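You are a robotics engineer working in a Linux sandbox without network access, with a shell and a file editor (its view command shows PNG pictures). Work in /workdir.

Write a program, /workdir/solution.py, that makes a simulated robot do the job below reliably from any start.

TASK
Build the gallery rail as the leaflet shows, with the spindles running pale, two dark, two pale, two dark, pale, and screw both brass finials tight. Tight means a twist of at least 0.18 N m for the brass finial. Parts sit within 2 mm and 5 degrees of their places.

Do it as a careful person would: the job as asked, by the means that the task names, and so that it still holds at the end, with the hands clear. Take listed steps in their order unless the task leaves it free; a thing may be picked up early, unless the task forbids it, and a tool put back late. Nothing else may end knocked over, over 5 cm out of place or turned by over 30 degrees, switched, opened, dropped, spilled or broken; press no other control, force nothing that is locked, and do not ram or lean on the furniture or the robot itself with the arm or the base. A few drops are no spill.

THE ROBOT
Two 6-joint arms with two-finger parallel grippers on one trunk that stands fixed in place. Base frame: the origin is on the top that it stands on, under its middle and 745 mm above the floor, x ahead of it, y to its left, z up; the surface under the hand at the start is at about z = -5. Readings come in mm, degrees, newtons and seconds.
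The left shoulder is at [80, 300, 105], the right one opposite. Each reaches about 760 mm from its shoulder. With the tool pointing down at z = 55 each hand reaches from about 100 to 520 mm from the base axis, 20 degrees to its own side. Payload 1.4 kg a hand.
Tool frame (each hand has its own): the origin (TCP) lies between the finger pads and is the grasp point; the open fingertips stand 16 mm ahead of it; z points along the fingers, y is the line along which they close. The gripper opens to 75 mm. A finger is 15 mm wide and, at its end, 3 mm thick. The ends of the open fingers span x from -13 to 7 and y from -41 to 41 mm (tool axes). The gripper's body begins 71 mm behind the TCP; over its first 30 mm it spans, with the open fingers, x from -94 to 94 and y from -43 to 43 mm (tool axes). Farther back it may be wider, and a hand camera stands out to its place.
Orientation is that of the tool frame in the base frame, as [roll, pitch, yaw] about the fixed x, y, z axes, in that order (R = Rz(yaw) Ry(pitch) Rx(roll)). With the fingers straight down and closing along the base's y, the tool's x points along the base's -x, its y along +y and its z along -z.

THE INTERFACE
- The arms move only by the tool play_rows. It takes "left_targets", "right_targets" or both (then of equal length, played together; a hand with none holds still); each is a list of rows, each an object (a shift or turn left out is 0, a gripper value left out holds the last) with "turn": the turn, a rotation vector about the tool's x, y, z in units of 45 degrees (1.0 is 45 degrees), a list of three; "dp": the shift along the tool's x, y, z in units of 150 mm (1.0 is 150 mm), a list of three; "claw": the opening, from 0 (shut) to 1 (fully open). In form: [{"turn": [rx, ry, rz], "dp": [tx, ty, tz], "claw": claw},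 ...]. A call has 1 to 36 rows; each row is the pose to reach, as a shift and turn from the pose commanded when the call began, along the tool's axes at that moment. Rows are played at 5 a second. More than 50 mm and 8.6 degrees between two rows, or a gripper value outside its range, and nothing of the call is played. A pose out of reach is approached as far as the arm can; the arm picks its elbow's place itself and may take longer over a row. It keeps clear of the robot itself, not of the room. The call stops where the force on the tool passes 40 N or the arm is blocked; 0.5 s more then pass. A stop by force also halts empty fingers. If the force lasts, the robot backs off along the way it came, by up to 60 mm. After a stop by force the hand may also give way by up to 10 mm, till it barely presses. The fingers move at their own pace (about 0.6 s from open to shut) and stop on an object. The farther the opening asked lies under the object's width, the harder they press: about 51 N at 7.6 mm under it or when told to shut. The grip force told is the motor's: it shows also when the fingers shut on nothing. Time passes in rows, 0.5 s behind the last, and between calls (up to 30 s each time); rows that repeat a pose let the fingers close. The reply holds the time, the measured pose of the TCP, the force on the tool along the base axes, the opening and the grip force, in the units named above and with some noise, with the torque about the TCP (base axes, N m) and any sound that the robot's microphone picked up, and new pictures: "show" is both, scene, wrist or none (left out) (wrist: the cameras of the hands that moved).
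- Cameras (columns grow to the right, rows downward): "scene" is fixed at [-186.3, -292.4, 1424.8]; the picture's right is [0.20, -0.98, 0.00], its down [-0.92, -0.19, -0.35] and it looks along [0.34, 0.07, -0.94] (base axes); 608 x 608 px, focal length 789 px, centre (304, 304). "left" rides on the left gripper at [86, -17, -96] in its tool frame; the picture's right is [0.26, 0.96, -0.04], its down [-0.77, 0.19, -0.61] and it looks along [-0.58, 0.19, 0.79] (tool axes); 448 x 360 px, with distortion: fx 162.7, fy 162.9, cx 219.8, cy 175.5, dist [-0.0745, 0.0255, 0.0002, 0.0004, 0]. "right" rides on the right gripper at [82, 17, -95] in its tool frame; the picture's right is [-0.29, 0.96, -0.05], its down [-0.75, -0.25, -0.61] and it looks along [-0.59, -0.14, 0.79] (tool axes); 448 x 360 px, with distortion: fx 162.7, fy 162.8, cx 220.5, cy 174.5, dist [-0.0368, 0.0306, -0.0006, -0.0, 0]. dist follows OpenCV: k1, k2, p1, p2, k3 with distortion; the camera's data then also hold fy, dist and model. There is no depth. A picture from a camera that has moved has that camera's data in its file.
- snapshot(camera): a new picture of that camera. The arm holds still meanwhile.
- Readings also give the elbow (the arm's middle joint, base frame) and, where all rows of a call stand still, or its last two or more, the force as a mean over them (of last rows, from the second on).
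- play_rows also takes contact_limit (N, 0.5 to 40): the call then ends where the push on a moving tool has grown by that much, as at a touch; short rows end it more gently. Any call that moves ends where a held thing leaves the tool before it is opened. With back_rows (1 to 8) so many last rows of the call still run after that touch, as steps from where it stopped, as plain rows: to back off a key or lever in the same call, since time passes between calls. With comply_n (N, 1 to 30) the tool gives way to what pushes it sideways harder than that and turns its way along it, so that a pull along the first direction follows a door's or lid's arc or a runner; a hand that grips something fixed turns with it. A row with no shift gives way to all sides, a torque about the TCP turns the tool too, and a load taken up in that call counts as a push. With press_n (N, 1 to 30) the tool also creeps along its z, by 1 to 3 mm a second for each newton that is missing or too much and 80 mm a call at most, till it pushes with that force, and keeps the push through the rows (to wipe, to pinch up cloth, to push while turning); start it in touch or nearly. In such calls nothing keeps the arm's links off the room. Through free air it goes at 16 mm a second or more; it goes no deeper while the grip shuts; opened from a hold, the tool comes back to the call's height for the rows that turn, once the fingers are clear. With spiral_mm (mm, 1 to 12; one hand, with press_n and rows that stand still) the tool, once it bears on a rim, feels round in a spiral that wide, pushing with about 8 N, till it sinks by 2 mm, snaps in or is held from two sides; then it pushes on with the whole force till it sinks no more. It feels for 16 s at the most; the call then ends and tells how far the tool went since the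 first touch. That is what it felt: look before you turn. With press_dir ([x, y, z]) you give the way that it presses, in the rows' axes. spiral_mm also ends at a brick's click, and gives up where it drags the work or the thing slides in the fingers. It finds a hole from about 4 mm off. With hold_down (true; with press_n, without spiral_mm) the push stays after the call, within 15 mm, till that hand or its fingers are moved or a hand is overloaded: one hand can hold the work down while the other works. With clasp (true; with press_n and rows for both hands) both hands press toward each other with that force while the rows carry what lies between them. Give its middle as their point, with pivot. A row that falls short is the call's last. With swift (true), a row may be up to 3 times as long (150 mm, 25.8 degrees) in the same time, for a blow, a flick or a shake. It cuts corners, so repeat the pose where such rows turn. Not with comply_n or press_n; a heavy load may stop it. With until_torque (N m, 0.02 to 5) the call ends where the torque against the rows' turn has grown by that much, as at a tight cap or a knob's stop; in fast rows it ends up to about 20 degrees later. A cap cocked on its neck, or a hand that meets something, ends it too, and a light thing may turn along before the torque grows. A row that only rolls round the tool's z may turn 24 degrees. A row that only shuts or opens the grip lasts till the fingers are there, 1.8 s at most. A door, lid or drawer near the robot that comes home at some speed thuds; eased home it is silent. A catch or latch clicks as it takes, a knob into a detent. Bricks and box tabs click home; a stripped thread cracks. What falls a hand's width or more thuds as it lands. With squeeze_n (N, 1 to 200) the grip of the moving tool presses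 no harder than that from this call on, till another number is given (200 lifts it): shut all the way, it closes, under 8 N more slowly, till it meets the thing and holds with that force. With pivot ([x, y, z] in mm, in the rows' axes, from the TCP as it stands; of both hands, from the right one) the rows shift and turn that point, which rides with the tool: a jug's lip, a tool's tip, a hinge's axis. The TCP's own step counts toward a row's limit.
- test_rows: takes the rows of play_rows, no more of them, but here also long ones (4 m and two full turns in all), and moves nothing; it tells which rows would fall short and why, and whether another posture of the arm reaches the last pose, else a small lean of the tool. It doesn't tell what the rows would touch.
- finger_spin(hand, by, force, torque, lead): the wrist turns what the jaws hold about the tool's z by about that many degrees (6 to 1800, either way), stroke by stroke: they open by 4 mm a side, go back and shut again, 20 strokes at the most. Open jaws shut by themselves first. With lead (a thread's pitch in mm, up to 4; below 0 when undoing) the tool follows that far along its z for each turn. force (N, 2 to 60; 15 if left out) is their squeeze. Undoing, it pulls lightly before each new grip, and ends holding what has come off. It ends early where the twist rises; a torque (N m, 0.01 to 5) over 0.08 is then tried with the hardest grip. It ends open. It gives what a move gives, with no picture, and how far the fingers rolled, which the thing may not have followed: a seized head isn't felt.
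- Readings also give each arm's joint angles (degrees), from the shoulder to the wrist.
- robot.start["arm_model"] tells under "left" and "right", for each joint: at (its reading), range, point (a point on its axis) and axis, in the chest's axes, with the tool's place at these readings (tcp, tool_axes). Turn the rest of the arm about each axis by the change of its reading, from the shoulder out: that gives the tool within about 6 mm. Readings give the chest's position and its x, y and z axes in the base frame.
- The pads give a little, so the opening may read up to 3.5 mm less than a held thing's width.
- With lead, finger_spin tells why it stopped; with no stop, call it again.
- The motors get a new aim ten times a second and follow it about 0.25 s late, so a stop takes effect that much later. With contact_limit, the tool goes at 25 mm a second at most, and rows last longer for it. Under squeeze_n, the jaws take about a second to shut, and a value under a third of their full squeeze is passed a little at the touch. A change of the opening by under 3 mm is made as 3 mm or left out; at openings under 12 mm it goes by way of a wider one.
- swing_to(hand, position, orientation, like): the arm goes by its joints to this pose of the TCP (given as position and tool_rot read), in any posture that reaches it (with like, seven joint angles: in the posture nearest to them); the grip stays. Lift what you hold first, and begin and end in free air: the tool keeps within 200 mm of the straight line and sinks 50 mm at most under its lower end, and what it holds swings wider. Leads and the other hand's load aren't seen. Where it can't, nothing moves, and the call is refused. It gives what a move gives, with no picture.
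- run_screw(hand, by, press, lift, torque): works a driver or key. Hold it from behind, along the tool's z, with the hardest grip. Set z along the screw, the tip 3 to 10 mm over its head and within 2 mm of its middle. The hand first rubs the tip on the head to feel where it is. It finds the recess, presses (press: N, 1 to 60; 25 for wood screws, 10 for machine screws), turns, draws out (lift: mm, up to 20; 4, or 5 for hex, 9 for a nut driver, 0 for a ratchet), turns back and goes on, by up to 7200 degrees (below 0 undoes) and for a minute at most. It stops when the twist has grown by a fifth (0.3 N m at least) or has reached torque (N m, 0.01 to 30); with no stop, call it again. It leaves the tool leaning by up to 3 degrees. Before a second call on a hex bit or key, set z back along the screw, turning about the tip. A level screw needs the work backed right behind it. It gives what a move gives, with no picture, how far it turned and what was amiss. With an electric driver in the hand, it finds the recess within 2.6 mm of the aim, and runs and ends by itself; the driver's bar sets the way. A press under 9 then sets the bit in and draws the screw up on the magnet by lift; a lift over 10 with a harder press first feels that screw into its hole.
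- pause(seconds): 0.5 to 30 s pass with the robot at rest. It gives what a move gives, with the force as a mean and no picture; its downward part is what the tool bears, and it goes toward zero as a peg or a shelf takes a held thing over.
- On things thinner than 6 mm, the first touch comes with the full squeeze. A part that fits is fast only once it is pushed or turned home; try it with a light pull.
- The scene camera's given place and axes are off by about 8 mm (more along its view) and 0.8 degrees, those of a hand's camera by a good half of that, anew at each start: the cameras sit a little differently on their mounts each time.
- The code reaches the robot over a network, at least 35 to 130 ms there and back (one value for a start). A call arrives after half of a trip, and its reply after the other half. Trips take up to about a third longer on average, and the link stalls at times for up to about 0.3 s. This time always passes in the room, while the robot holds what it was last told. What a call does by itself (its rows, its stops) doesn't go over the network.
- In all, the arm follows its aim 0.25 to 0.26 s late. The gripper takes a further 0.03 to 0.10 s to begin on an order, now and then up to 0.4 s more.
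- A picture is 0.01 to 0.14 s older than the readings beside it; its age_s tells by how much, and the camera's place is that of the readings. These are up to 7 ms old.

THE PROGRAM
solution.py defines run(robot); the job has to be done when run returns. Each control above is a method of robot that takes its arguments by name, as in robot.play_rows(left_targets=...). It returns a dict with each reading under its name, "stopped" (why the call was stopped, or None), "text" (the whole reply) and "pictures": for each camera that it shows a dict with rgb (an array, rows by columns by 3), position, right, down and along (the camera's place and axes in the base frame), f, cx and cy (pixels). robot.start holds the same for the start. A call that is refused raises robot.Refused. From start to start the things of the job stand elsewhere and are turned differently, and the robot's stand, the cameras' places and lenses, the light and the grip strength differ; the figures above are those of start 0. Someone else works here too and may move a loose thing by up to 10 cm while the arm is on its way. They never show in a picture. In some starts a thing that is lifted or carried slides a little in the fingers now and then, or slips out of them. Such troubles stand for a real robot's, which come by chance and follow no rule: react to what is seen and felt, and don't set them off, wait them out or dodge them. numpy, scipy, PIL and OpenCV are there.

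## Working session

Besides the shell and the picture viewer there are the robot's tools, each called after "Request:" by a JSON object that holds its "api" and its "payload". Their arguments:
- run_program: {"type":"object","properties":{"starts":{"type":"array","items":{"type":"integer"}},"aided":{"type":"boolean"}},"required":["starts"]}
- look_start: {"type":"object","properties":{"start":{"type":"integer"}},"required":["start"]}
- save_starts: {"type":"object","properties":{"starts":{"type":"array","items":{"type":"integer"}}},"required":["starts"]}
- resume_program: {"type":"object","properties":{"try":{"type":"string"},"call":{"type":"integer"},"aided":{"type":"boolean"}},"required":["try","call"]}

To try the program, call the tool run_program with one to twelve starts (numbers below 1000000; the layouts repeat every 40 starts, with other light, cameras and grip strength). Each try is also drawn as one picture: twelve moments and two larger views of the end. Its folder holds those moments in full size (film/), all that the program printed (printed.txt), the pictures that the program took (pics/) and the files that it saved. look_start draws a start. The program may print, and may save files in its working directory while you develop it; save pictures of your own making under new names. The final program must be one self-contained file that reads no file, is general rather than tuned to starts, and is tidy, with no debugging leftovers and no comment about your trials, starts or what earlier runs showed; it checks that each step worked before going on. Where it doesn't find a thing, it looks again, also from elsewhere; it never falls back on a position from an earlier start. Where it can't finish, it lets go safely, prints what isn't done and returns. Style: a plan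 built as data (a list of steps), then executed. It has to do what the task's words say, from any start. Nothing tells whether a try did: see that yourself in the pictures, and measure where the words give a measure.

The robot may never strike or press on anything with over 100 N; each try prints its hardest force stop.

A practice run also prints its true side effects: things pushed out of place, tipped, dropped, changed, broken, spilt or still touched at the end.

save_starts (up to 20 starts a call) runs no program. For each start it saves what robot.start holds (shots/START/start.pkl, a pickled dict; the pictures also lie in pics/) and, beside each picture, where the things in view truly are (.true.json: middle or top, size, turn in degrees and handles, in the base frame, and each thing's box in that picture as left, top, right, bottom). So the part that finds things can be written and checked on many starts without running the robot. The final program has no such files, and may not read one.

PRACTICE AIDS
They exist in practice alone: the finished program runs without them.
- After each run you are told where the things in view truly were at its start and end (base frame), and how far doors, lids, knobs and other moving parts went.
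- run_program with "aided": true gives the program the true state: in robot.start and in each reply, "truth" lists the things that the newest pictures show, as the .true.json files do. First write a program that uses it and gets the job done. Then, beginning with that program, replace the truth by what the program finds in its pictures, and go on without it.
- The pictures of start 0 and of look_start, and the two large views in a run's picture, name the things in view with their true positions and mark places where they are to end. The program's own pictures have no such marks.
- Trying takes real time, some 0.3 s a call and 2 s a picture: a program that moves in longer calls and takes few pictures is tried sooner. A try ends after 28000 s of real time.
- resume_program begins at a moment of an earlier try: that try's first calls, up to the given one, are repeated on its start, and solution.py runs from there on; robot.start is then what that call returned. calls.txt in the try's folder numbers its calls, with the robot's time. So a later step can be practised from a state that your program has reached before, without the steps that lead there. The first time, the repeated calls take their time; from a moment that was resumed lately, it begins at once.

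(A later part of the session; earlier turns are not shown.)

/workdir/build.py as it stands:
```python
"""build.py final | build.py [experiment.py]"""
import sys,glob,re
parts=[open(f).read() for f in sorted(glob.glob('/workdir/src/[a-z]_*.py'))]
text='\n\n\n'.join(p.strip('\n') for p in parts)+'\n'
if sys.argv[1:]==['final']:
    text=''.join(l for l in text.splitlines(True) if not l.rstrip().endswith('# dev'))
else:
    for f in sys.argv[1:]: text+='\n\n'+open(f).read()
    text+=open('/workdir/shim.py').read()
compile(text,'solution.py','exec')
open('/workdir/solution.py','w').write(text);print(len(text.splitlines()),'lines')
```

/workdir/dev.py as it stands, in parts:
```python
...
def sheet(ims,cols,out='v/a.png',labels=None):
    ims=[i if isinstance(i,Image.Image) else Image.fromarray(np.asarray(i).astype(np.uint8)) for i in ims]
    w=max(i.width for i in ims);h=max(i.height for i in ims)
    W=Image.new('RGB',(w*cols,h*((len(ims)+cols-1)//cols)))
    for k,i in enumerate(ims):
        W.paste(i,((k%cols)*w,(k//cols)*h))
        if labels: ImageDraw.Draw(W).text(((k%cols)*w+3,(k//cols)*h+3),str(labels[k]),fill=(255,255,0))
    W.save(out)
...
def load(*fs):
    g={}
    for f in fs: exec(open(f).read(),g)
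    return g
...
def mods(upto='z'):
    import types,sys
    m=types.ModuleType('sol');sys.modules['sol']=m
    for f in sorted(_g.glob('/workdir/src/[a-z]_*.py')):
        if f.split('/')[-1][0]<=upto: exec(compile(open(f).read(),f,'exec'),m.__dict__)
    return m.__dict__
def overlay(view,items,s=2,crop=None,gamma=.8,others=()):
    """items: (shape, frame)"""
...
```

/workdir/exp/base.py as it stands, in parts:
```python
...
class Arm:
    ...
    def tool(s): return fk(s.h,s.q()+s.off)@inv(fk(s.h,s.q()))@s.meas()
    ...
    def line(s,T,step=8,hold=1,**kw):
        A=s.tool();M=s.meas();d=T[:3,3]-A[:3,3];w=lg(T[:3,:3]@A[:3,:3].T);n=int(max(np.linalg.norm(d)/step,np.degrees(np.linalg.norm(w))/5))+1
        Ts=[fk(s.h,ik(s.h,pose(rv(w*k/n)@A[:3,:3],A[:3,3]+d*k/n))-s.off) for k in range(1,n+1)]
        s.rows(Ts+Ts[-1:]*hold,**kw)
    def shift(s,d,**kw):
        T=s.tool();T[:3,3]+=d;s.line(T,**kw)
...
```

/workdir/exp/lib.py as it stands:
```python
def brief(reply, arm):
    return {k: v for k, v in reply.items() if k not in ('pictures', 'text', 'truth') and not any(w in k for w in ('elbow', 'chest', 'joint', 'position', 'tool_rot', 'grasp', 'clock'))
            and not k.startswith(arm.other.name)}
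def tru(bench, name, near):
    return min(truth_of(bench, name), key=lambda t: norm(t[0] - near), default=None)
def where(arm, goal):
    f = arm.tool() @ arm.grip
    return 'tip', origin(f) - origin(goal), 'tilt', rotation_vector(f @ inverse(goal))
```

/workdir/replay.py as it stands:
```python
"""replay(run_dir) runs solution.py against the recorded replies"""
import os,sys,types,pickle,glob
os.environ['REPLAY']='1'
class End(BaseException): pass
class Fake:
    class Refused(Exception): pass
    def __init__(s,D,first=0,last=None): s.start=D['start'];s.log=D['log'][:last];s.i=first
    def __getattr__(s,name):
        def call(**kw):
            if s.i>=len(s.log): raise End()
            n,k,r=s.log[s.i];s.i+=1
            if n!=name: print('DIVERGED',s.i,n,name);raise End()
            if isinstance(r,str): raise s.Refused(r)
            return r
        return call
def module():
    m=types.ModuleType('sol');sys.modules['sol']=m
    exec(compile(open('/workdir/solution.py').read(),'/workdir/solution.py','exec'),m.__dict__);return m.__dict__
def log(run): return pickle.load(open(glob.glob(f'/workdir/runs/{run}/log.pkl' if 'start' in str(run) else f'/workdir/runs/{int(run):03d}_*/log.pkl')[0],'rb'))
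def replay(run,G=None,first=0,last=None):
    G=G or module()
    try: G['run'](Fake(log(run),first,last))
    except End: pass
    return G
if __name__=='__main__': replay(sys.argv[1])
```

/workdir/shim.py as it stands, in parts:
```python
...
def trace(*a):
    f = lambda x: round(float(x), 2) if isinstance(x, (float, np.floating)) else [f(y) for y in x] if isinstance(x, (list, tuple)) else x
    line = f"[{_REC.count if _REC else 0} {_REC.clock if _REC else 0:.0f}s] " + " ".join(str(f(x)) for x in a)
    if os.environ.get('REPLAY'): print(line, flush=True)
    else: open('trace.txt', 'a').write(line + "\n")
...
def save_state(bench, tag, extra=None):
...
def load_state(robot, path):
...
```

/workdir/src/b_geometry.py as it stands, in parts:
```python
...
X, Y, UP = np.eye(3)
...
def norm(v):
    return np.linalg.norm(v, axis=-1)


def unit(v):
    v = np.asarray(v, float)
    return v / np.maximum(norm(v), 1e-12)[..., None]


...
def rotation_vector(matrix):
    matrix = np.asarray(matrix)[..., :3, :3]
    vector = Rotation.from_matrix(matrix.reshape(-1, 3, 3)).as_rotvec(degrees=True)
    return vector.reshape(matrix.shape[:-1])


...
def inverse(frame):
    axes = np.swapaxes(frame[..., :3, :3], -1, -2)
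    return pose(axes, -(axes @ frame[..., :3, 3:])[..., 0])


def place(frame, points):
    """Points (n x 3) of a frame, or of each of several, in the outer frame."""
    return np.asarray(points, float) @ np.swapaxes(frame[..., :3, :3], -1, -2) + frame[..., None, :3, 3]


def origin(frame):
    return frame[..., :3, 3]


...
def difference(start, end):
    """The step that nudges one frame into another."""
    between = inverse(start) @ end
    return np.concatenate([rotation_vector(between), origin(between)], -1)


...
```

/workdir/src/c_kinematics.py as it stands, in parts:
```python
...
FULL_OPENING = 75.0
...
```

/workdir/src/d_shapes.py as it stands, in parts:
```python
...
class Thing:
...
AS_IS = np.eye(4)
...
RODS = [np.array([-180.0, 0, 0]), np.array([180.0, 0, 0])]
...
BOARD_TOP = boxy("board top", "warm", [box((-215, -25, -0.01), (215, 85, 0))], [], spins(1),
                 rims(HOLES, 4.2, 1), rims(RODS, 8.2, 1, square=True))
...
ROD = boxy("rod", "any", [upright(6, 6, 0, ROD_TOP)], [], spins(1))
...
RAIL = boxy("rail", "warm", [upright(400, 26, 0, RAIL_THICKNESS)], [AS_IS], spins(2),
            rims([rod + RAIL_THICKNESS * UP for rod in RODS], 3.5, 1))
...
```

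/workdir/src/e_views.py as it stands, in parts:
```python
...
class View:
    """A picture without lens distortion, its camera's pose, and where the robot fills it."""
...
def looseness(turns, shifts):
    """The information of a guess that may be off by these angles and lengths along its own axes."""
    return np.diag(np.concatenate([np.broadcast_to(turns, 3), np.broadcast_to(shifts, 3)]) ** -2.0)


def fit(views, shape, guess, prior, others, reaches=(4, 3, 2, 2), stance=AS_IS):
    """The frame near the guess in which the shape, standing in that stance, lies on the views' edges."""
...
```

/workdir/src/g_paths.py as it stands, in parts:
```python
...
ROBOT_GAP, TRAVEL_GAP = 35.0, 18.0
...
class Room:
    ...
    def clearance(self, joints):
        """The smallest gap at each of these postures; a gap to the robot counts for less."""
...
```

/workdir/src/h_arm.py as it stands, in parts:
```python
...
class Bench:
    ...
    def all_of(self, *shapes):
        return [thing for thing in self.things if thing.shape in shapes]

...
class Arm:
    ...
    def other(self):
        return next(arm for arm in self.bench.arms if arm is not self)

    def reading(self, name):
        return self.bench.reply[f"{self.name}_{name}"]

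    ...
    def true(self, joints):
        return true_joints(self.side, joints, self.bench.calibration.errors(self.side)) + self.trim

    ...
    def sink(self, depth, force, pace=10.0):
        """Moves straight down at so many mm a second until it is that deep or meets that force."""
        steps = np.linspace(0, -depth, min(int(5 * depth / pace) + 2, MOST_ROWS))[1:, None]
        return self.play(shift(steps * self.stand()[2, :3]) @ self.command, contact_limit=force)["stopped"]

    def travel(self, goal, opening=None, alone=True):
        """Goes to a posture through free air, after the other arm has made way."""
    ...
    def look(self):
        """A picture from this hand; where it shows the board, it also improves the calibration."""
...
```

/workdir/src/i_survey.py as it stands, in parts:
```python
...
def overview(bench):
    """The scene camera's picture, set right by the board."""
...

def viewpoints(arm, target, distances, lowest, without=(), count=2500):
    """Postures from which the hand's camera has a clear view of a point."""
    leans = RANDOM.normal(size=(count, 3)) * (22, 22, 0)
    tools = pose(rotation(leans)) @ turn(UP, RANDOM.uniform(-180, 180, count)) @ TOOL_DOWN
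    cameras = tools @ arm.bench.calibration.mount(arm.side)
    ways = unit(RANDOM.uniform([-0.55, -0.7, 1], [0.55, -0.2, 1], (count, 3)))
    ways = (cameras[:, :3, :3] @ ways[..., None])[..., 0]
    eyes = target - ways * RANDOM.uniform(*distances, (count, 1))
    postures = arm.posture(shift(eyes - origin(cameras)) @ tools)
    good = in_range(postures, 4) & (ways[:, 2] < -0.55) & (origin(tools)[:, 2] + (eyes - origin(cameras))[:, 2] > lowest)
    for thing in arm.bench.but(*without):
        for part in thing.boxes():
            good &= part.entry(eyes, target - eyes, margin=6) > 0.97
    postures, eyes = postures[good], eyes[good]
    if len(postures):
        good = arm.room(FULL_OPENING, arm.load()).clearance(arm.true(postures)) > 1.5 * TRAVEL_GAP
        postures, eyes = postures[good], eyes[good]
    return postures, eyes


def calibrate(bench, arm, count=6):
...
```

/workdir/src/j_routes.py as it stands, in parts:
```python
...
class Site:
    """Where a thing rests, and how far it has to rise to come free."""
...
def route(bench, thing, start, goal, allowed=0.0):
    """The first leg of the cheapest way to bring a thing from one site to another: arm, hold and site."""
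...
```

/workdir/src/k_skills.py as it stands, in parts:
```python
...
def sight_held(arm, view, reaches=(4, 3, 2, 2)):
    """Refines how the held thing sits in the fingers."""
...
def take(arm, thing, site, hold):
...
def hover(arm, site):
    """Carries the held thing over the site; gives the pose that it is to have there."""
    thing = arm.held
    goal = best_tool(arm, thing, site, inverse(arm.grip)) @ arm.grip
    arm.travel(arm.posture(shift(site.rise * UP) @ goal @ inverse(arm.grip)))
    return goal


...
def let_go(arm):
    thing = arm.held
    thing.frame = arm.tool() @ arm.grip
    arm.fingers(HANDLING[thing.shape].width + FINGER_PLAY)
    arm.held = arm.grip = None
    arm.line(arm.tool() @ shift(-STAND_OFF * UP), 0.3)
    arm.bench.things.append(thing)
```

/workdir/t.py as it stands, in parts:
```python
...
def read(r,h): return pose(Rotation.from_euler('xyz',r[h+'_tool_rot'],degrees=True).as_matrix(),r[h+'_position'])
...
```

View /workdir/v/a.png

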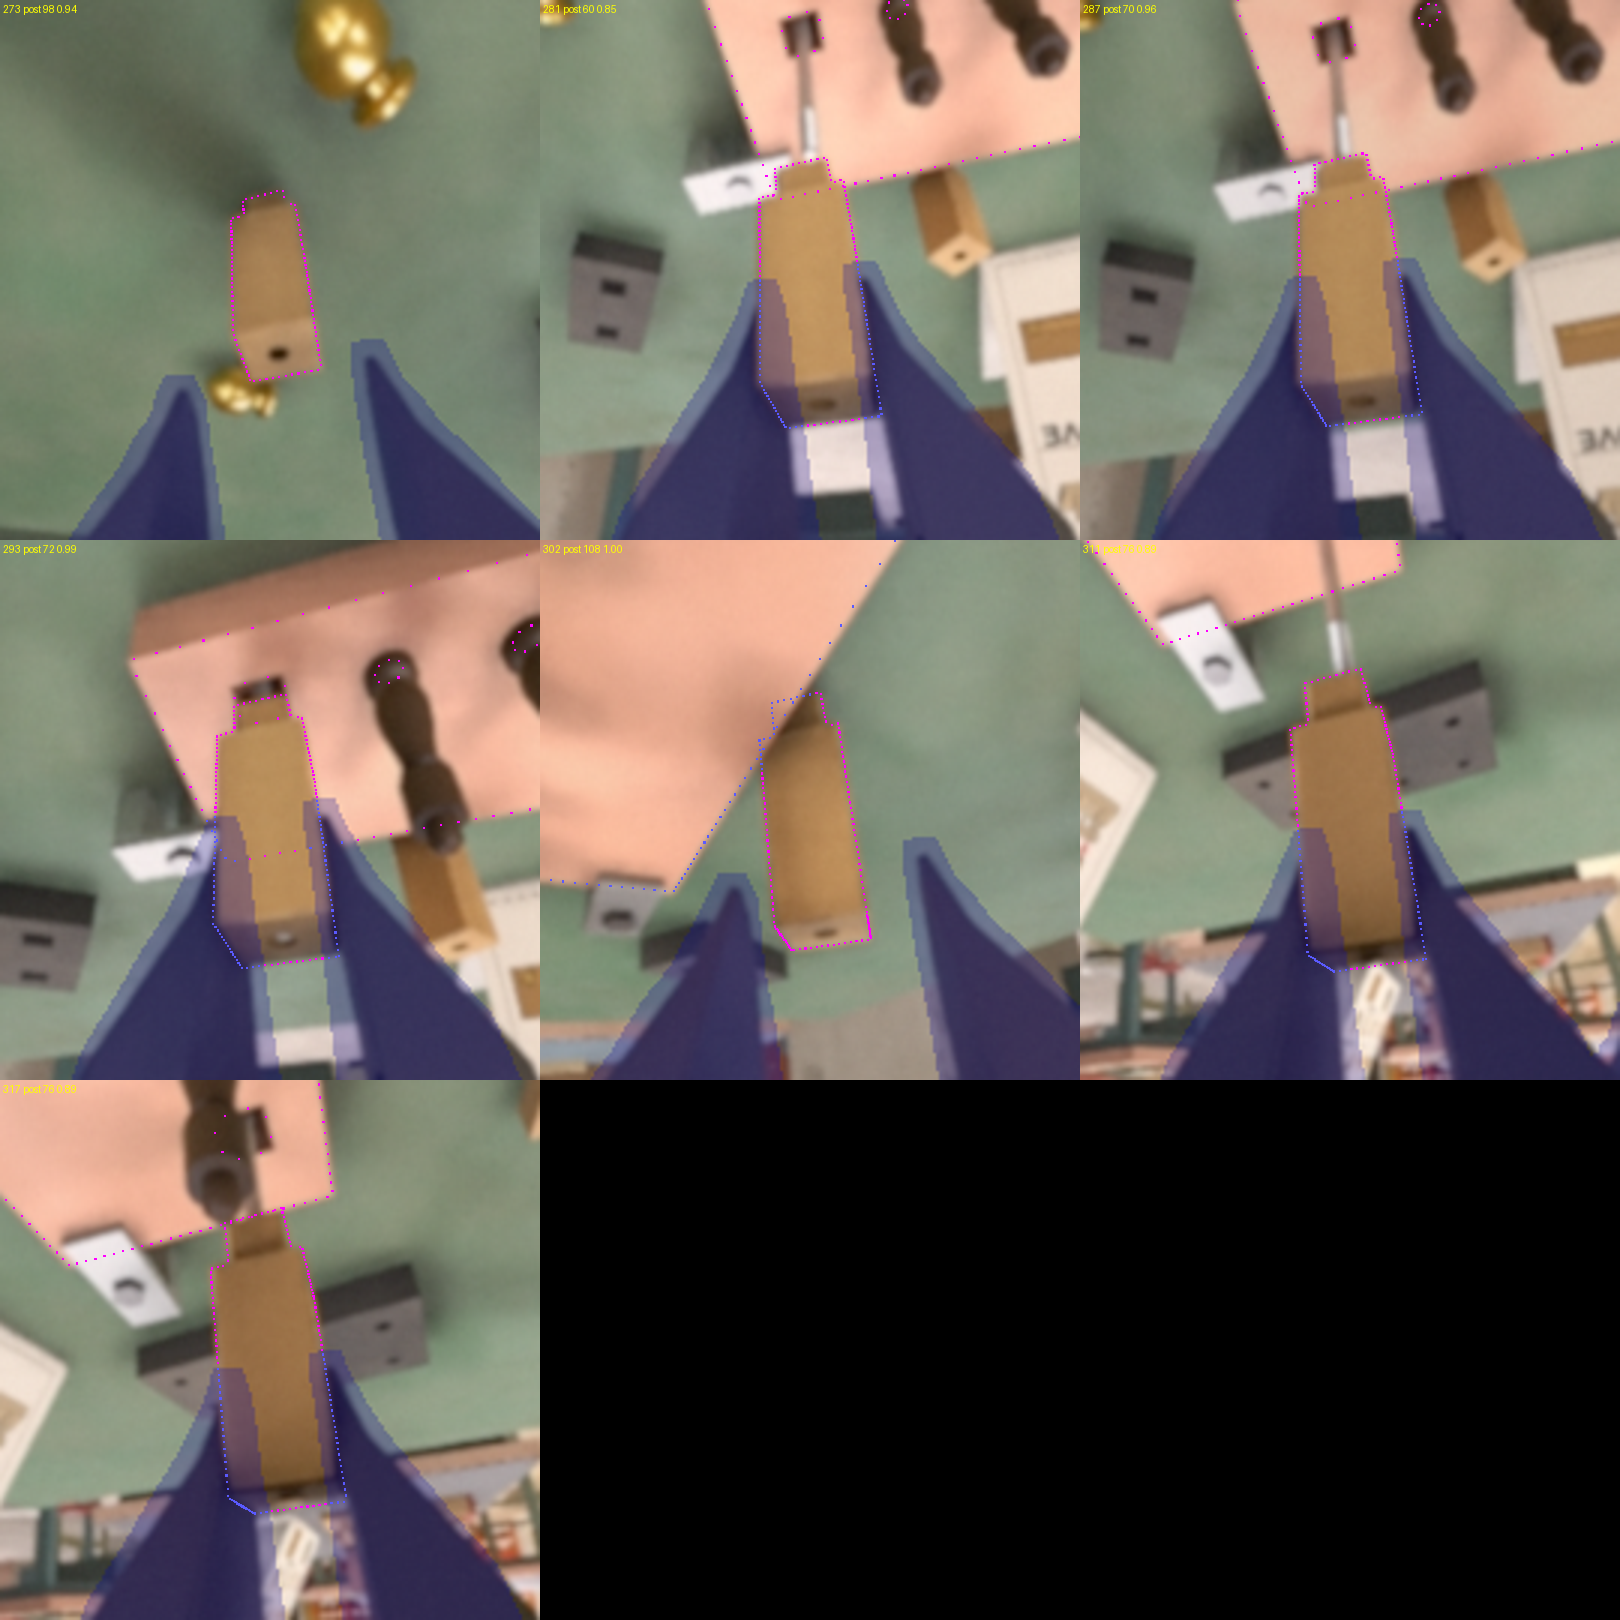

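```bash
cd /workdir && cat > exp/x5.py <<'EOF'
def ends(arm, goal):
    f = arm.tool() @ arm.grip
    return 'ends', (place(f, RODS) - place(goal, RODS)).ravel(), 'roll', rotation_vector(f @ inverse(goal))[0]
def run(robot):
    bench, _ = load_state(robot, '/workdir/runs/015_start9/state_324.pkl')
    thing = bench.all_of(RAIL)[0]
    start, site = Site(thing.frame, 40), Site(shift(60 * UP), 45)
    arm, hold, to = route(bench, thing, start, site)
    trace('hold', hold, to is site)
    take(arm, thing, start, hold)
    goal = hover(arm, site)
    sight_held(arm, arm.look())
    save_state(bench, 'rail over', goal)
    for attempt in range(6):
        target = shift(32 * UP) @ goal
        for _ in range(6):
            arm.line(target @ inverse(arm.grip), 0.25)
            sight_held(arm, arm.look())
            trace('aim', *ends(arm, goal), tru(bench, 'top rail', origin(goal)))
            if norm((place(arm.tool() @ arm.grip, RODS) - place(goal, RODS))[:, :2]).max() < 0.9: break
        stopped = arm.sink(17, 9)
        force = arm.reading('contact_force'), arm.reading('torque')
        sight_held(arm, arm.look())
        robot.snapshot(camera='scene')
        trace('SUNK', stopped and stopped[:20], force, *ends(arm, goal), tru(bench, 'top rail', origin(goal)))
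        if place(arm.tool() @ arm.grip, RODS)[:, 2].max() < 83: break
    for z in (50, 50):
        stopped = arm.sink(origin(arm.tool() @ arm.grip)[2] - z, 14, 10)
        force = arm.reading('contact_force'), arm.reading('torque')
        sight_held(arm, arm.look())
        robot.snapshot(camera='scene')
        trace('PUSHED', stopped and stopped[:20], force, *ends(arm, goal), tru(bench, 'top rail', origin(goal)))
    save_state(bench, 'rail pushed', goal)
    let_go(arm); thing.label = 'in'
    arm.look()
    trace('released', tru(bench, 'top rail', origin(goal)))
    save_state(bench, 'rail')
EOF
python build.py exp/lib.py exp/x5.py
```

```text
1590 lines
```

Request:
{"api": "resume_program", "payload": {"try": "015_start9", "call": 324, "aided": true}}

```text
start 9: the program ran to its end; ended at 457 s after 45 calls; force stops 0; side effects: none; picture: runs/016_start9/film.png
truly, at the start (base frame, mm): ash spindle middle [418.0, 261.0, 45.0], turned -145.0 degrees; walnut spindle middle [331.0, 249.0, 45.0], turned -55.0 degrees; walnut spindle middle [288.0, 244.0, 45.0], turned -119.0 degrees; ash spindle middle [368.0, 305.0, 45.0], turned 48.0 degrees; ash spindle middle [281.0, 293.0, 45.0], turned 54.0 degrees; walnut spindle middle [412.0, 310.0, 45.0], turned -163.0 degrees; walnut spindle middle [325.0, 299.0, 45.0], turned -108.0 degrees; ash spindle middle [375.0, 255.0, 45.0], turned -154.0 degrees; gallery post middle [278.0, -424.0, 33.0], turned -60.0 degrees; gallery post middle [432.0, -207.0, 33.0], turned -142.0 degrees; top rail middle [214.0, -57.0, 3.0], turned 88.0 degrees; brass finial middle [295.0, -523.0, 8.0], turned -8.0 degrees; brass finial middle [282.0, -363.0, 8.0], turned -25.0 degrees; spindle block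 middle [350.0, 277.0, 7.0], turned -83.0 degrees; post block middle [488.0, -451.0, 7.0], turned -35.0 degrees; gallery rail leaflet middle [605.0, 42.0, 127.0], turned -86.0 degrees
truly, at the end (base frame, mm): ash spindle middle [330.0, -105.0, 49.0], turned 147.0 degrees; walnut spindle middle [330.0, -185.0, 49.0], turned -122.0 degrees; walnut spindle middle [329.0, -225.0, 49.0], turned 141.0 degrees; ash spindle middle [330.0, 15.0, 49.0], turned -49.0 degrees; ash spindle middle [330.0, -65.0, 49.0], turned -42.0 degrees; walnut spindle middle [331.0, 55.0, 49.0], turned 113.0 degrees; walnut spindle middle [330.0, -25.0, 49.0], turned 154.0 degrees; ash spindle middle [330.0, -145.0, 49.0], turned 121.0 degrees; gallery post middle [329.0, -265.0, 44.0], turned 1.0 degrees; gallery post middle [331.0, 95.0, 44.0], turned -1.0 degrees; top rail middle [257.0, -94.0, 3.0], turned 89.0 degrees; brass finial middle [295.0, -523.0, 8.0], turned -8.0 degrees; brass finial middle [282.0, -363.0, 8.0], turned -25.0 degrees; gallery rail leaflet middle [605.0, 42.0, 127.0], turned -86.0 degrees; spindle block middle [350.0, 277.0, 7.0], turned -83.0 degrees; post block middle [488.0, -451.0, 7.0], turned -35.0 degrees
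```

```bash
cd /workdir && grep -v "board " runs/016_start9/trace.txt | cut -c1-200 | head -16; python rv.py 16 324 340 1.2 0
```

```text
[324 0s] route rail 2.34 right 1 direct
[324 0s] hold [[-0.98  0.    0.17  0.  ]
 [ 0.    1.    0.    0.  ]
 [-0.17  0.   -0.98 20.  ]
 [ 0.    0.    0.    1.  ]] True
[326 421s] sight rail 113 0.97 [-1.85 -4.22 -1.9 ]
[328 423s] sight rail 111 0.93 [-2.2  -0.02 -0.55]
[330 426s] gripped 25.4 [-0.03  0.02  0.01  0.56 -0.56 -0.47]
[332 428s] in hand 61 0.92 [-0.13 -0.07  0.18  0.02 -0.12 -0.53]
[334 429s] in hand 54 0.82 [-0.3   0.1   0.28 -0.5   0.21 -1.68]
[334 429s] state rail over
[336 431s] in hand 50 0.75 [-0.51  0.24  0.26 -0.31  0.16 -2.19]
[336 431s] aim ends [-0.33  0.   33.05 -0.29  0.19 27.65] roll -0.51 [array([ 6.09,  1.27, 94.33]), 0, 90.0]
[338 433s] in hand 50 0.74 [-0.53  0.85  0.38 -0.25  0.21 -2.32]
[339 433s] SUNK None [[1.7, 1.6, 4.8], [-0.09, 0.05, 0.04]] ends [-0.15 -0.05 25.28 -0.14  0.11 21.83] roll 0.61 [array([ 6.06,  2.28, 88.34]), 1, 90.0]
[341 434s] in hand 54 0.79 [-0.48  0.67  0.35 -0.35  0.24 -2.08]
```

View /workdir/v/a.png

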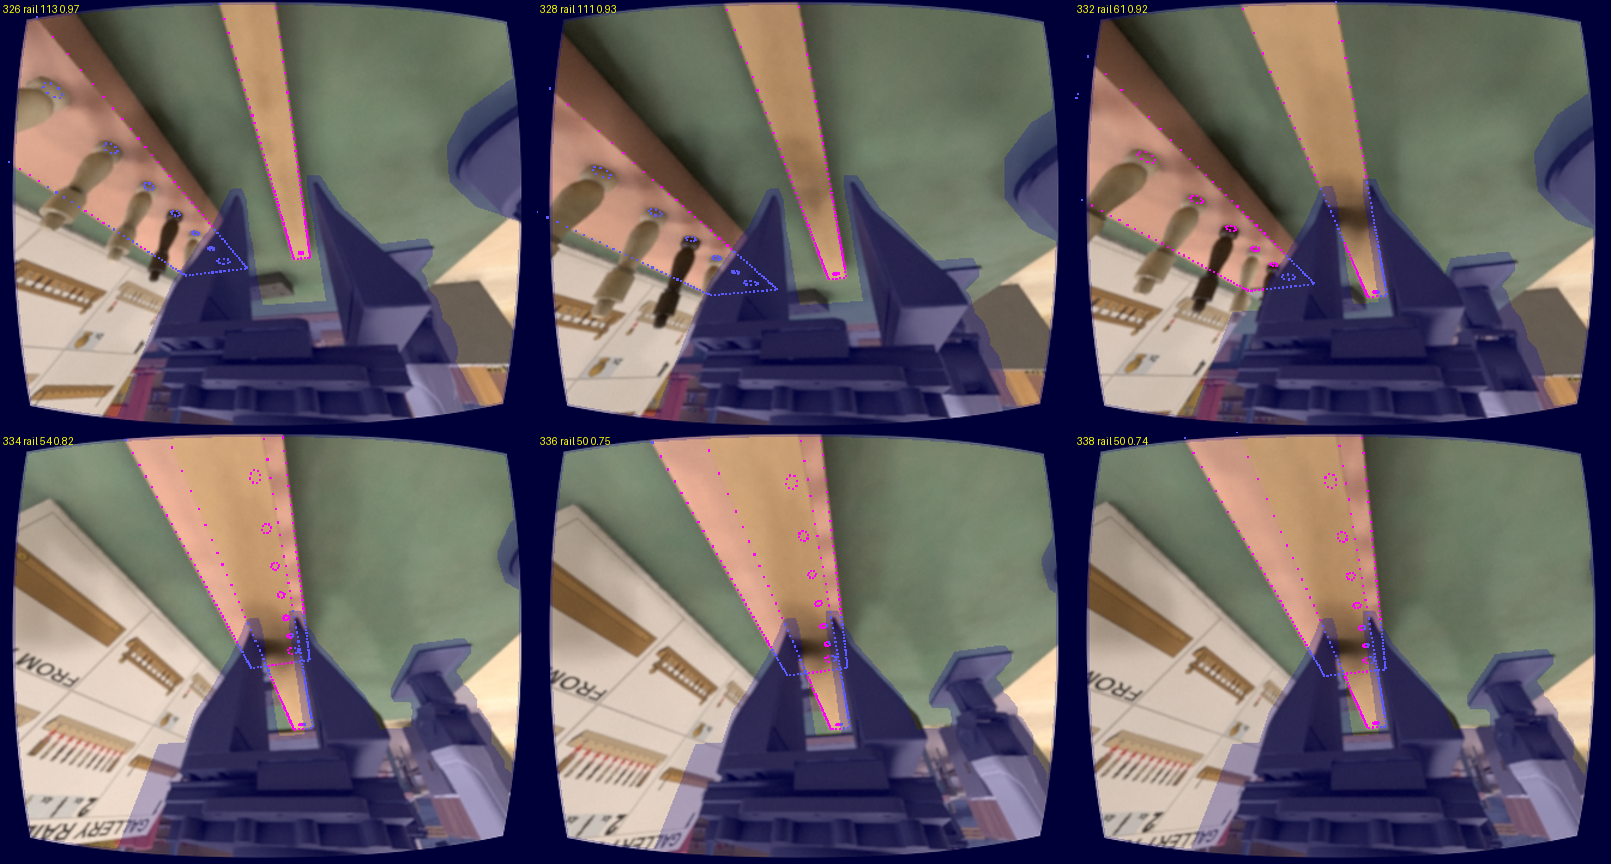

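```bash
cd /workdir && cat > t8.py <<'EOF'
from dev import *
import replay,types,sys
G=replay.module();globals().update({k:v for k,v in G.items() if k!='__name__'})
D=replay.log(16)
pics=[(i,r) for i,(n,k,r) in enumerate(D['log']) if k.get('camera')=='scene']
G['_REC']=types.SimpleNamespace(count=0,clock=0)
b,goal=load_state(types.SimpleNamespace(),'runs/016_start9/state_334.pkl')
ims=[]
for i,r in pics[:3]:
    b.reply=[x for n,k,x in D['log'][:i] if n=='play_rows'][-1]
    b.robot.snapshot=lambda camera:r
    arm=b.arms[1]
    rail=Thing(RAIL,arm.tool()@arm.grip);b.things.append(rail)
    v=overview(b);b.things.remove(rail)
    f=fit([v],RAIL,rail.frame,looseness((1,1,1),(6,2,1)),[],(6,4,3,2,2))
    print(f.matched,f.share,place(f.frame,RODS).ravel(),np.sqrt(np.diag(np.linalg.inv(f.information+looseness((1,1,1),(6,2,1))))))
    ims.append(overlay(v,[(RAIL,f.frame),(BOARD_TOP,AS_IS)],3,((0,0,50),140),others=[]))
sheet(ims[:2],2)
EOF
python t8.py
```

```text
66 0.6947368421052632 [ 190.78    6.77   75.11 -168.75    1.37   92.81] [0.79 0.58 0.12 0.33 0.22 0.91]
65 0.6842105263157895 [ 191.39    6.99   76.2  -168.22    2.05   92.05] [0.81 0.56 0.12 0.3  0.23 0.91]
68 0.7083333333333334 [ 191.13    8.06   75.48 -168.44    2.54   92.09] [0.8  0.58 0.12 0.29 0.23 0.9 ]
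```

View /workdir/v/a.png

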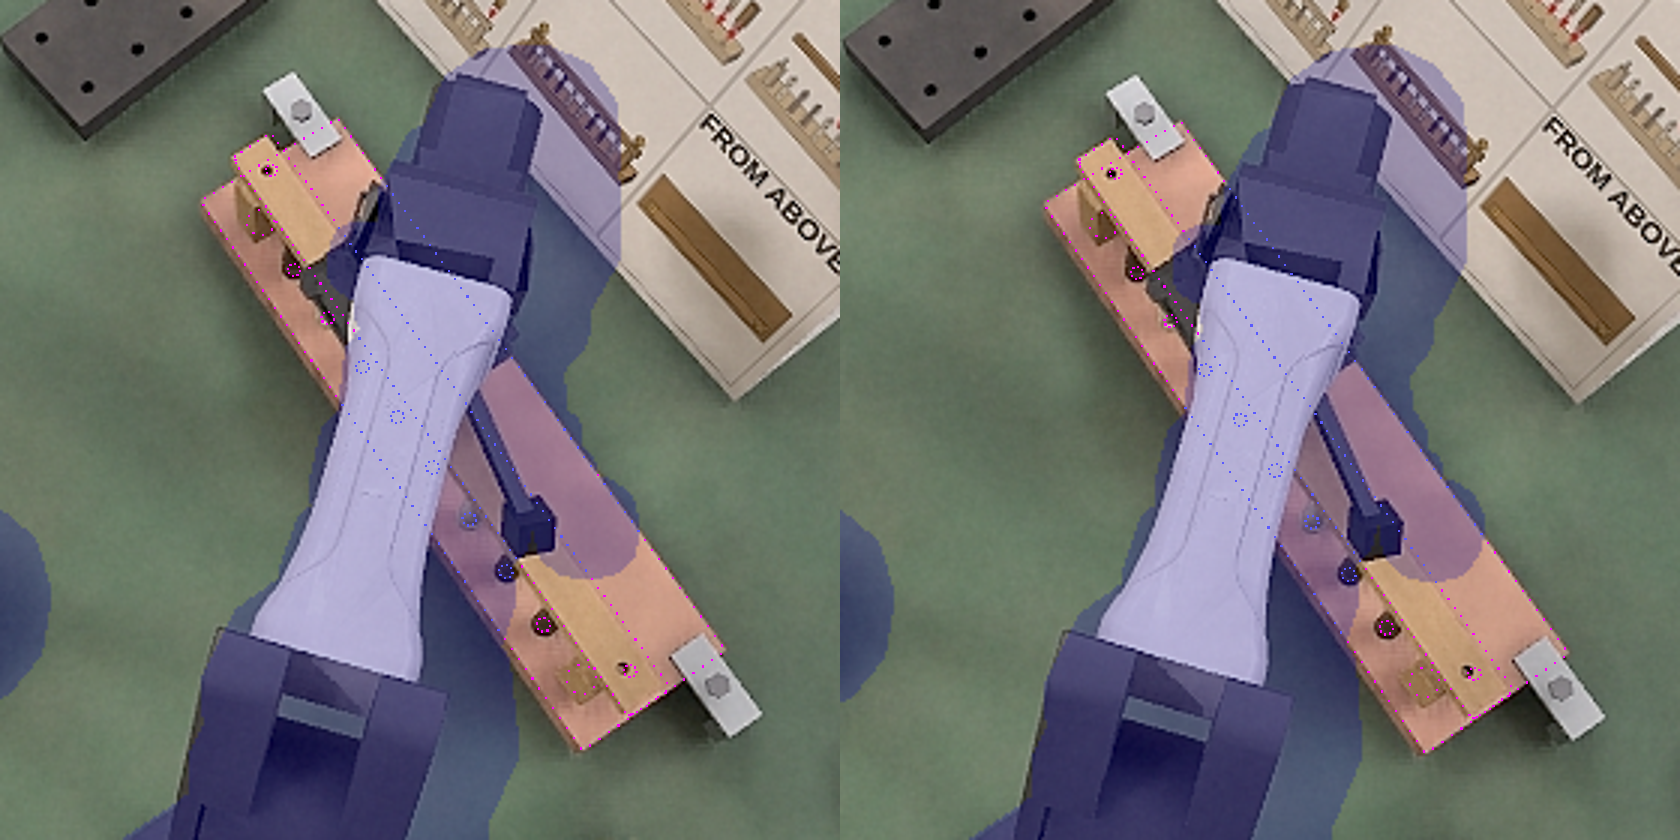

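```bash
cd /workdir && python - <<'EOF'
s=open('src/i_survey.py').read()
s=s.replace('''def viewpoints(arm, target, distances, lowest, without=(), count=2500):''','''def viewpoints(arm, target, distances, lowest, without=(), count=2500, alone=True):''')
s=s.replace('''    postures, eyes = postures[good], eyes[good]
    if len(postures):
        good = arm.room(FULL_OPENING, arm.load()).clearance(arm.true(postures)) > 1.5 * TRAVEL_GAP
''','''    postures, eyes = postures[good], eyes[good]
    if len(postures):
        room = arm.room(FULL_OPENING, arm.load(), alone=alone)
        sight_lines = np.linspace(eyes, target, 15)[..., None, :]
        good = (norm(sight_lines - room.robot[:, :3]) - room.robot[:, 3]).min((0, 2)) > 20
        good &= room.clearance(arm.true(postures)) > 1.5 * TRAVEL_GAP
''')
open('src/i_survey.py','w').write(s)
EOF
cat > exp/x5.py <<'EOF'
def ends(arm, goal):
    f = arm.tool() @ arm.grip
    return 'ends', (place(f, RODS) - place(goal, RODS)).ravel(), 'roll', rotation_vector(f @ inverse(goal))[0]
def spot(arm, targets):
    opts = []
    for target in targets:
        for d in ((150, 230), (230, 400)):
            postures, eyes = viewpoints(arm, target, d, 40, arm.bench.all_of(ROD), alone=False)
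            ways = unit(eyes - target)
            merit = -norm(eyes - target) / 100 - 3 * np.abs(ways[:, 0]) - 2 * np.abs(ways[:, 2] - 0.6) - 0.5 * ways[:, 1]
            opts += list(zip(merit, postures, eyes - target))
    m, p, e = max(opts, key=lambda o: o[0]); trace('spot', m, p, e, len(opts))
    arm.travel(p, FULL_OPENING, alone=False)
def both(arm, prior, reaches=(4, 3, 2, 2)):
    views = [arm.look(), arm.other.look()]
    tool = arm.tool(views[0].joints)
    r = fit(views, RAIL, tool, prior, [], reaches, arm.first_grip)
    trace('both', [v.anchored for v in views], r.matched, r.share, difference(tool, r.frame))
    arm.grip = inverse(tool) @ r.frame @ arm.first_grip
def run(robot):
    bench, goal = load_state(robot, '/workdir/runs/016_start9/state_334.pkl')
    arm = bench.arms[1]; thing = arm.held
    spot(arm.other, [r + 90 * UP for r in RODS])
    both(arm, looseness((.8, 2, 1), (10, 1.5, 3)), (8, 6, 4, 3, 2, 2)); arm.first_grip = arm.grip
    P = looseness((.8, 2, 1), (2, 1.5, 2))
    for attempt in range(6):
        target = shift(32 * UP) @ goal
        for _ in range(6):
            arm.line(target @ inverse(arm.grip), 0.25)
            both(arm, P)
            trace('aim', *ends(arm, goal), tru(bench, 'top rail', origin(goal)))
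            if norm((place(arm.tool() @ arm.grip, RODS) - place(goal, RODS))[:, :2]).max() < 0.9: break
        stopped = arm.sink(origin(arm.tool() @ arm.grip)[2] - 72, 9)
        force = arm.reading('contact_force'), arm.reading('torque')
        both(arm, P, (6, 4, 3, 2, 2))
        trace('SUNK', stopped and stopped[:20], force, *ends(arm, goal), tru(bench, 'top rail', origin(goal)))
        if place(arm.tool() @ arm.grip, RODS)[:, 2].max() < 83: break
    else: return
    for z in (50, 50):
        stopped = arm.sink(origin(arm.tool() @ arm.grip)[2] - z, 14, 10)
        force = arm.reading('contact_force'), arm.reading('torque')
        both(arm, P, (6, 4, 3, 2, 2))
        trace('PUSHED', stopped and stopped[:20], force, *ends(arm, goal), tru(bench, 'top rail', origin(goal)))
    save_state(bench, 'rail pushed', goal)
    let_go(arm); thing.label = 'in'
    arm.look()
    trace('released', tru(bench, 'top rail', origin(goal)))
    save_state(bench, 'rail')
EOF
python build.py exp/lib.py exp/x5.py
```

```text
1604 lines
```

Request:
{"api": "resume_program", "payload": {"try": "016_start9", "call": 334, "aided": true}}

```text
start 9: the program ran to its end; ended at 430 s after 0 calls; force stops 0; side effects: gallery top rail is still touched; picture: runs/017_start9/film.png
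truly, at the start (base frame, mm): ash spindle middle [418.0, 261.0, 45.0], turned -145.0 degrees; walnut spindle middle [331.0, 249.0, 45.0], turned -55.0 degrees; walnut spindle middle [288.0, 244.0, 45.0], turned -119.0 degrees; ash spindle middle [368.0, 305.0, 45.0], turned 48.0 degrees; ash spindle middle [281.0, 293.0, 45.0], turned 54.0 degrees; walnut spindle middle [412.0, 310.0, 45.0], turned -163.0 degrees; walnut spindle middle [325.0, 299.0, 45.0], turned -108.0 degrees; ash spindle middle [375.0, 255.0, 45.0], turned -154.0 degrees; gallery post middle [278.0, -424.0, 33.0], turned -60.0 degrees; gallery post middle [432.0, -207.0, 33.0], turned -142.0 degrees; top rail middle [214.0, -57.0, 3.0], turned 88.0 degrees; brass finial middle [295.0, -523.0, 8.0], turned -8.0 degrees; brass finial middle [282.0, -363.0, 8.0], turned -25.0 degrees; spindle block middle [350.0, 277.0, 7.0], turned -83.0 degrees; post block middle [488.0, -451.0, 7.0], turned -35.0 degrees; gallery rail leaflet middle [605.0, 42.0, 127.0], turned -86.0 degrees
truly, at the end (base frame, mm): walnut spindle middle [330.0, -185.0, 49.0], turned -122.0 degrees; walnut spindle middle [329.0, -225.0, 49.0], turned 141.0 degrees; ash spindle middle [330.0, 15.0, 49.0], turned -49.0 degrees; walnut spindle middle [331.0, 55.0, 49.0], turned 113.0 degrees; ash spindle middle [330.0, -145.0, 49.0], turned 121.0 degrees; gallery post middle [329.0, -265.0, 44.0], turned 1.0 degrees; gallery post middle [331.0, 95.0, 44.0], turned -1.0 degrees; top rail middle [331.0, -93.0, 136.0], turned 90.0 degrees; brass finial middle [295.0, -523.0, 8.0], turned -8.0 degrees; brass finial middle [282.0, -363.0, 8.0], turned -25.0 degrees; gallery rail leaflet middle [605.0, 42.0, 127.0], turned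 -86.0 degrees; spindle block middle [350.0, 277.0, 7.0], turned -83.0 degrees; post block middle [488.0, -451.0, 7.0], turned -35.0 degrees
CRASH ValueError('max() iterable argument is empty')
```

```bash
cd /workdir && sed -i 's/np.linspace(eyes, target, 15)\[..., None, :\]/np.linspace(eyes, target, 15)[:-4, :, None]/' src/i_survey.py && python build.py exp/lib.py exp/x5.py && cat > t9.py <<'EOF'
from dev import *
import replay,types,sys
G=replay.module();globals().update({k:v for k,v in G.items() if k!='__name__'})
G['_REC']=types.SimpleNamespace(count=0,clock=0)
b,goal=load_state(types.SimpleNamespace(),'runs/016_start9/state_334.pkl')
b.arms[0].travel=lambda *a,**k:0
spot(b.arms[0],[r + 90 * UP for r in RODS])
EOF
python t9.py
```

```text
1604 lines
[334 0s] spot -1.56 [ 27.   -19.74 117.17  43.98  91.6   62.96] [   4.12 -113.65  114.41] 122
```

Request:
{"api": "resume_program", "payload": {"try": "016_start9", "call": 334, "aided": true}}

```text
start 9: the program ran to its end; ended at 454 s after 33 calls; force stops 0; side effects: none; picture: runs/018_start9/film.png
truly, at the start (base frame, mm): ash spindle middle [418.0, 261.0, 45.0], turned -145.0 degrees; walnut spindle middle [331.0, 249.0, 45.0], turned -55.0 degrees; walnut spindle middle [288.0, 244.0, 45.0], turned -119.0 degrees; ash spindle middle [368.0, 305.0, 45.0], turned 48.0 degrees; ash spindle middle [281.0, 293.0, 45.0], turned 54.0 degrees; walnut spindle middle [412.0, 310.0, 45.0], turned -163.0 degrees; walnut spindle middle [325.0, 299.0, 45.0], turned -108.0 degrees; ash spindle middle [375.0, 255.0, 45.0], turned -154.0 degrees; gallery post middle [278.0, -424.0, 33.0], turned -60.0 degrees; gallery post middle [432.0, -207.0, 33.0], turned -142.0 degrees; top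 rail middle [214.0, -57.0, 3.0], turned 88.0 degrees; brass finial middle [295.0, -523.0, 8.0], turned -8.0 degrees; brass finial middle [282.0, -363.0, 8.0], turned -25.0 degrees; spindle block middle [350.0, 277.0, 7.0], turned -83.0 degrees; post block middle [488.0, -451.0, 7.0], turned -35.0 degrees; gallery rail leaflet middle [605.0, 42.0, 127.0], turned -86.0 degrees
truly, at the end (base frame, mm): walnut spindle middle [330.0, -185.0, 49.0], turned -122.0 degrees; walnut spindle middle [329.0, -225.0, 49.0], turned 141.0 degrees; ash spindle middle [330.0, 15.0, 49.0], turned -49.0 degrees; walnut spindle middle [330.0, 55.0, 49.0], turned 114.0 degrees; gallery post middle [329.0, -265.0, 44.0], turned 1.0 degrees; gallery post middle [331.0, 95.0, 44.0], turned -1.0 degrees; top rail middle [329.0, -125.0, 100.0], turned 90.0 degrees; brass finial middle [295.0, -523.0, 8.0], turned -8.0 degrees; brass finial middle [282.0, -363.0, 8.0], turned -25.0 degrees; spindle block middle [350.0, 277.0, 7.0], turned -83.0 degrees; gallery rail leaflet middle [605.0, 42.0, 127.0], turned -86.0 degrees; post block middle [488.0, -451.0, 7.0], turned -35.0 degrees
```

```bash
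cd /workdir && cat runs/018_start9/trace.txt | cut -c1-200 | head -50; cat > rv.py <<'EOF'
"""rv.py run first last [scale] [half] [shape] [view index]: draw the recorded fits between those calls"""
from dev import *
import replay,sys
globals().update({k:v for k,v in mods().items() if k!='__name__'})
def views_of(f):
    out=[]
    for p,F,b,c in f['views']:
        v=View(p,F);v.blind=np.unpackbits(b)[:v.blind.size].reshape(v.blind.shape);out.append(v)
    return out
def others_of(f): return [Thing(globals()[n],F) for n,F in f['others'] if n]
def refit(f,**k):
    a=dict(views=views_of(f),shape=globals()[f['shape']],guess=f['guess'],prior=f['prior'],others=others_of(f),reaches=f['reaches'],stance=f['stance']);a.update(k);return fit(**a)
if __name__=='__main__':
    A=sys.argv+['']*8
    run,a,b=A[1],int(A[2]),int(A[3]);s=float(A[4] or 3);half=int(A[5] or 70)
    ims=[];lab=[]
    for f in replay.log(run)['fits']:
        if a<=f['call']<=b and f['shape'] and (f['shape']==A[6] if A[6] else f['shape']!='BOARD_TOP'):
            sh=globals()[f['shape']];F=f['frame']@f['stance'];c=place(F,[sh.middle])[0]
            ims.append(overlay(views_of(f)[int(A[7] or -1)],[(sh,F),(BOARD_TOP,AS_IS)],s,(c,half) if half else None,others=others_of(f)));lab.append(f"{f['call']} {sh.name} {f['matched']} {f['share']:.2f}")
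    n=int(1500//ims[0].width);rows=max(1,int(1000//ims[0].height));k=max(1,-(-len(ims)//(rows*n)));sheet(ims[::k],min(n,len(ims)),labels=lab[::k])
EOF
python rv.py 18 334 370 1.1 0
```

```text
[334 0s] spot -1.56 [ 27.   -19.74 117.17  43.98  91.6   62.96] [   4.12 -113.65  114.41] 122
[336 433s] right board 58 1.0 [-0.02 -0.04 -0.01  0.25  0.13 -0.25] 0.5
[337 433s] left board 50 1.0 [ 0.07 -0.12  0.14  0.16  1.26  0.94] 2.04
[337 433s] both [np.True_, np.True_] 72 0.53 [ -0.23   1.43   0.76 -24.93  -1.     6.45]
[339 434s] right board 56 1.0 [ 0.04 -0.02 -0.11  0.39  0.37  0.28] 1.04
[340 434s] left board 25 0.51 [-0.05 -0.03 -0.08  0.67 -0.81 -0.1 ] 0.88
[340 434s] both [np.True_, False] 56 0.43 [-0.13 -0.11 -0.08 -1.55 -0.25  0.19]
[340 434s] aim ends [-2.51  0.43 31.98 -2.49 -1.44 29.58] roll -0.31 [array([31.09,  0.64, 98.36]), 1, 91.0]
[342 436s] right board 57 1.0 [ 0.   -0.02 -0.02  0.17  0.17 -0.1 ] 0.16
[343 436s] left board 25 0.51 [-0.04 -0.04 -0.08  0.63 -0.85  0.08] 0.86
[343 436s] both [np.True_, False] 54 0.42 [-0.22 -0.07 -0.07 -3.18 -0.32  0.55]
[343 436s] aim ends [-2.08  0.26 32.73 -2.06 -1.68 30.08] roll -0.42 [array([33.1 ,  0.67, 99.37]), 1, 91.0]
[345 437s] right board 56 1.0 [-0.03 -0.03 -0.03  0.2  -0.08 -0.13] 0.15
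[346 437s] left board 45 0.92 [-0.14  0.5  -0.56  0.19 -1.82 -3.68] 66.41
[346 437s] both [np.True_, np.False_] 51 0.4 [-0.42 -0.21 -0.06  0.99 -0.11 -0.79]
[346 437s] aim ends [ 3.73 -0.22 31.69  3.73  0.32 31.89] roll -0.5 [array([35.08,  1.7 , 99.38]), 2, 90.0]
[348 438s] right board 58 1.0 [-0.04 -0.09  0.22 -0.34 -0.82 -0.23] 2.42
[349 438s] left board 49 1.0 [-0.02  0.09 -0.2   0.66 -1.06 -0.62] 3.19
[349 438s] both [np.True_, np.True_] 55 0.43 [-0.19 -0.45 -0.22  2.64 -0.06 -1.37]
[349 438s] aim ends [ 3.34  0.12 30.69  3.36  1.2  34.41] roll 0.19 [array([33.06,  1.64, 99.37]), 2, 90.0]
[351 439s] right board 57 1.0 [ 0.02 -0.05 -0.02  0.27  0.09  0.06] 0.44
[352 439s] left board 45 0.9 [-0.13  0.57 -0.47 -0.65 -1.03 -4.13] 79.68
[352 439s] both [np.True_, np.False_] 52 0.41 [-0.15  0.33  0.01 -1.4  -0.36  0.08]
[352 439s] aim ends [-3.29 -1.34 32.9  -3.27  0.51 29.68] roll 0.19 [array([30.07,  0.59, 99.37]), 2, 90.0]
[354 440s] right board 56 1.0 [ 0.02 -0.01 -0.22  0.86  0.99 -0.18] 2.69
[355 440s] left board 39 0.81 [-0.38  0.29 -0.24 -0.45 -3.9  -2.96] 19.41
[355 440s] both [np.True_, False] 55 0.43 [-0.06  0.19 -0.01 -1.58 -0.35  0.55]
[355 440s] aim ends [-2.61  0.1  31.97 -2.6  -1.3  30.87] roll 0.13 [array([31.08,  0.6 , 99.38]), 2, 91.0]
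[357 443s] right board 54 1.0 [-0.04 -0.03 -0.04  0.22 -0.1  -0.19] 0.25
[358 443s] left board 29 0.58 [-0.01 -0.02  0.06 -0.03  0.18  0.09] 0.26
[358 443s] both [np.True_, False] 82 0.67 [-1.62  0.99 -0.02  0.47  1.   -4.33]
[358 443s] SUNK None [[1.1, 0.3, 1.2], [-0.17, 0.08, 0.03]] ends [ 1.95 -0.14 22.73  2.01 -4.4  17.1 ] roll -0.97 [array([33.08,  0.63, 84.39]), 1, 90.0]
[360 447s] right board 55 1.0 [-0.   -0.07  0.02  0.21 -0.09 -0.09] 0.55
[361 447s] left board 25 0.5 [-0.01 -0.02  0.07 -0.15  0.25  0.05] 0.24
[361 447s] both [np.True_, False] 83 0.67 [-0.1   3.98 -0.13 -2.83  1.47 -4.41]
[361 447s] PUSHED stopped in row 14 (r [[-0.6, 0.1, 0.4], [0.07, 0.02, -0.01]] ends [-0.22 -1.33 24.19  0.15 -3.48  7.97] roll 2.43 [array([33.09, -0.37, 81.41]), 4, 90.0]
[363 450s] right board 54 1.0 [-0.03 -0.05  0.02  0.13 -0.2  -0.18] 0.26
[364 450s] left board 26 0.52 [-0.02 -0.03  0.1  -0.17  0.36  0.08] 0.51
[364 450s] both [np.True_, False] 73 0.62 [-0.93  3.65 -0.09 -0.56  1.12 -4.71]
[364 450s] PUSHED stopped in row 13 (r [[-2.4, -2.6, -0.8], [-0.08, 0.01, 0.01]] ends [ 6.64 -3.96 22.56  6.95 -5.16  7.77] roll 2.31 [array([38.12, -2.29, 80.42]), 4, 90.0]
[364 450s] state rail pushed
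[367 454s] right board 59 1.0 [ 0.04  0.06 -0.06 -0.23  0.51  0.04] 1.06
[367 454s] released [array([38.07,  0.71, 74.41]), 5, 90.0]
[367 454s] state rail
[367 454s] real 34 cpu 1
```

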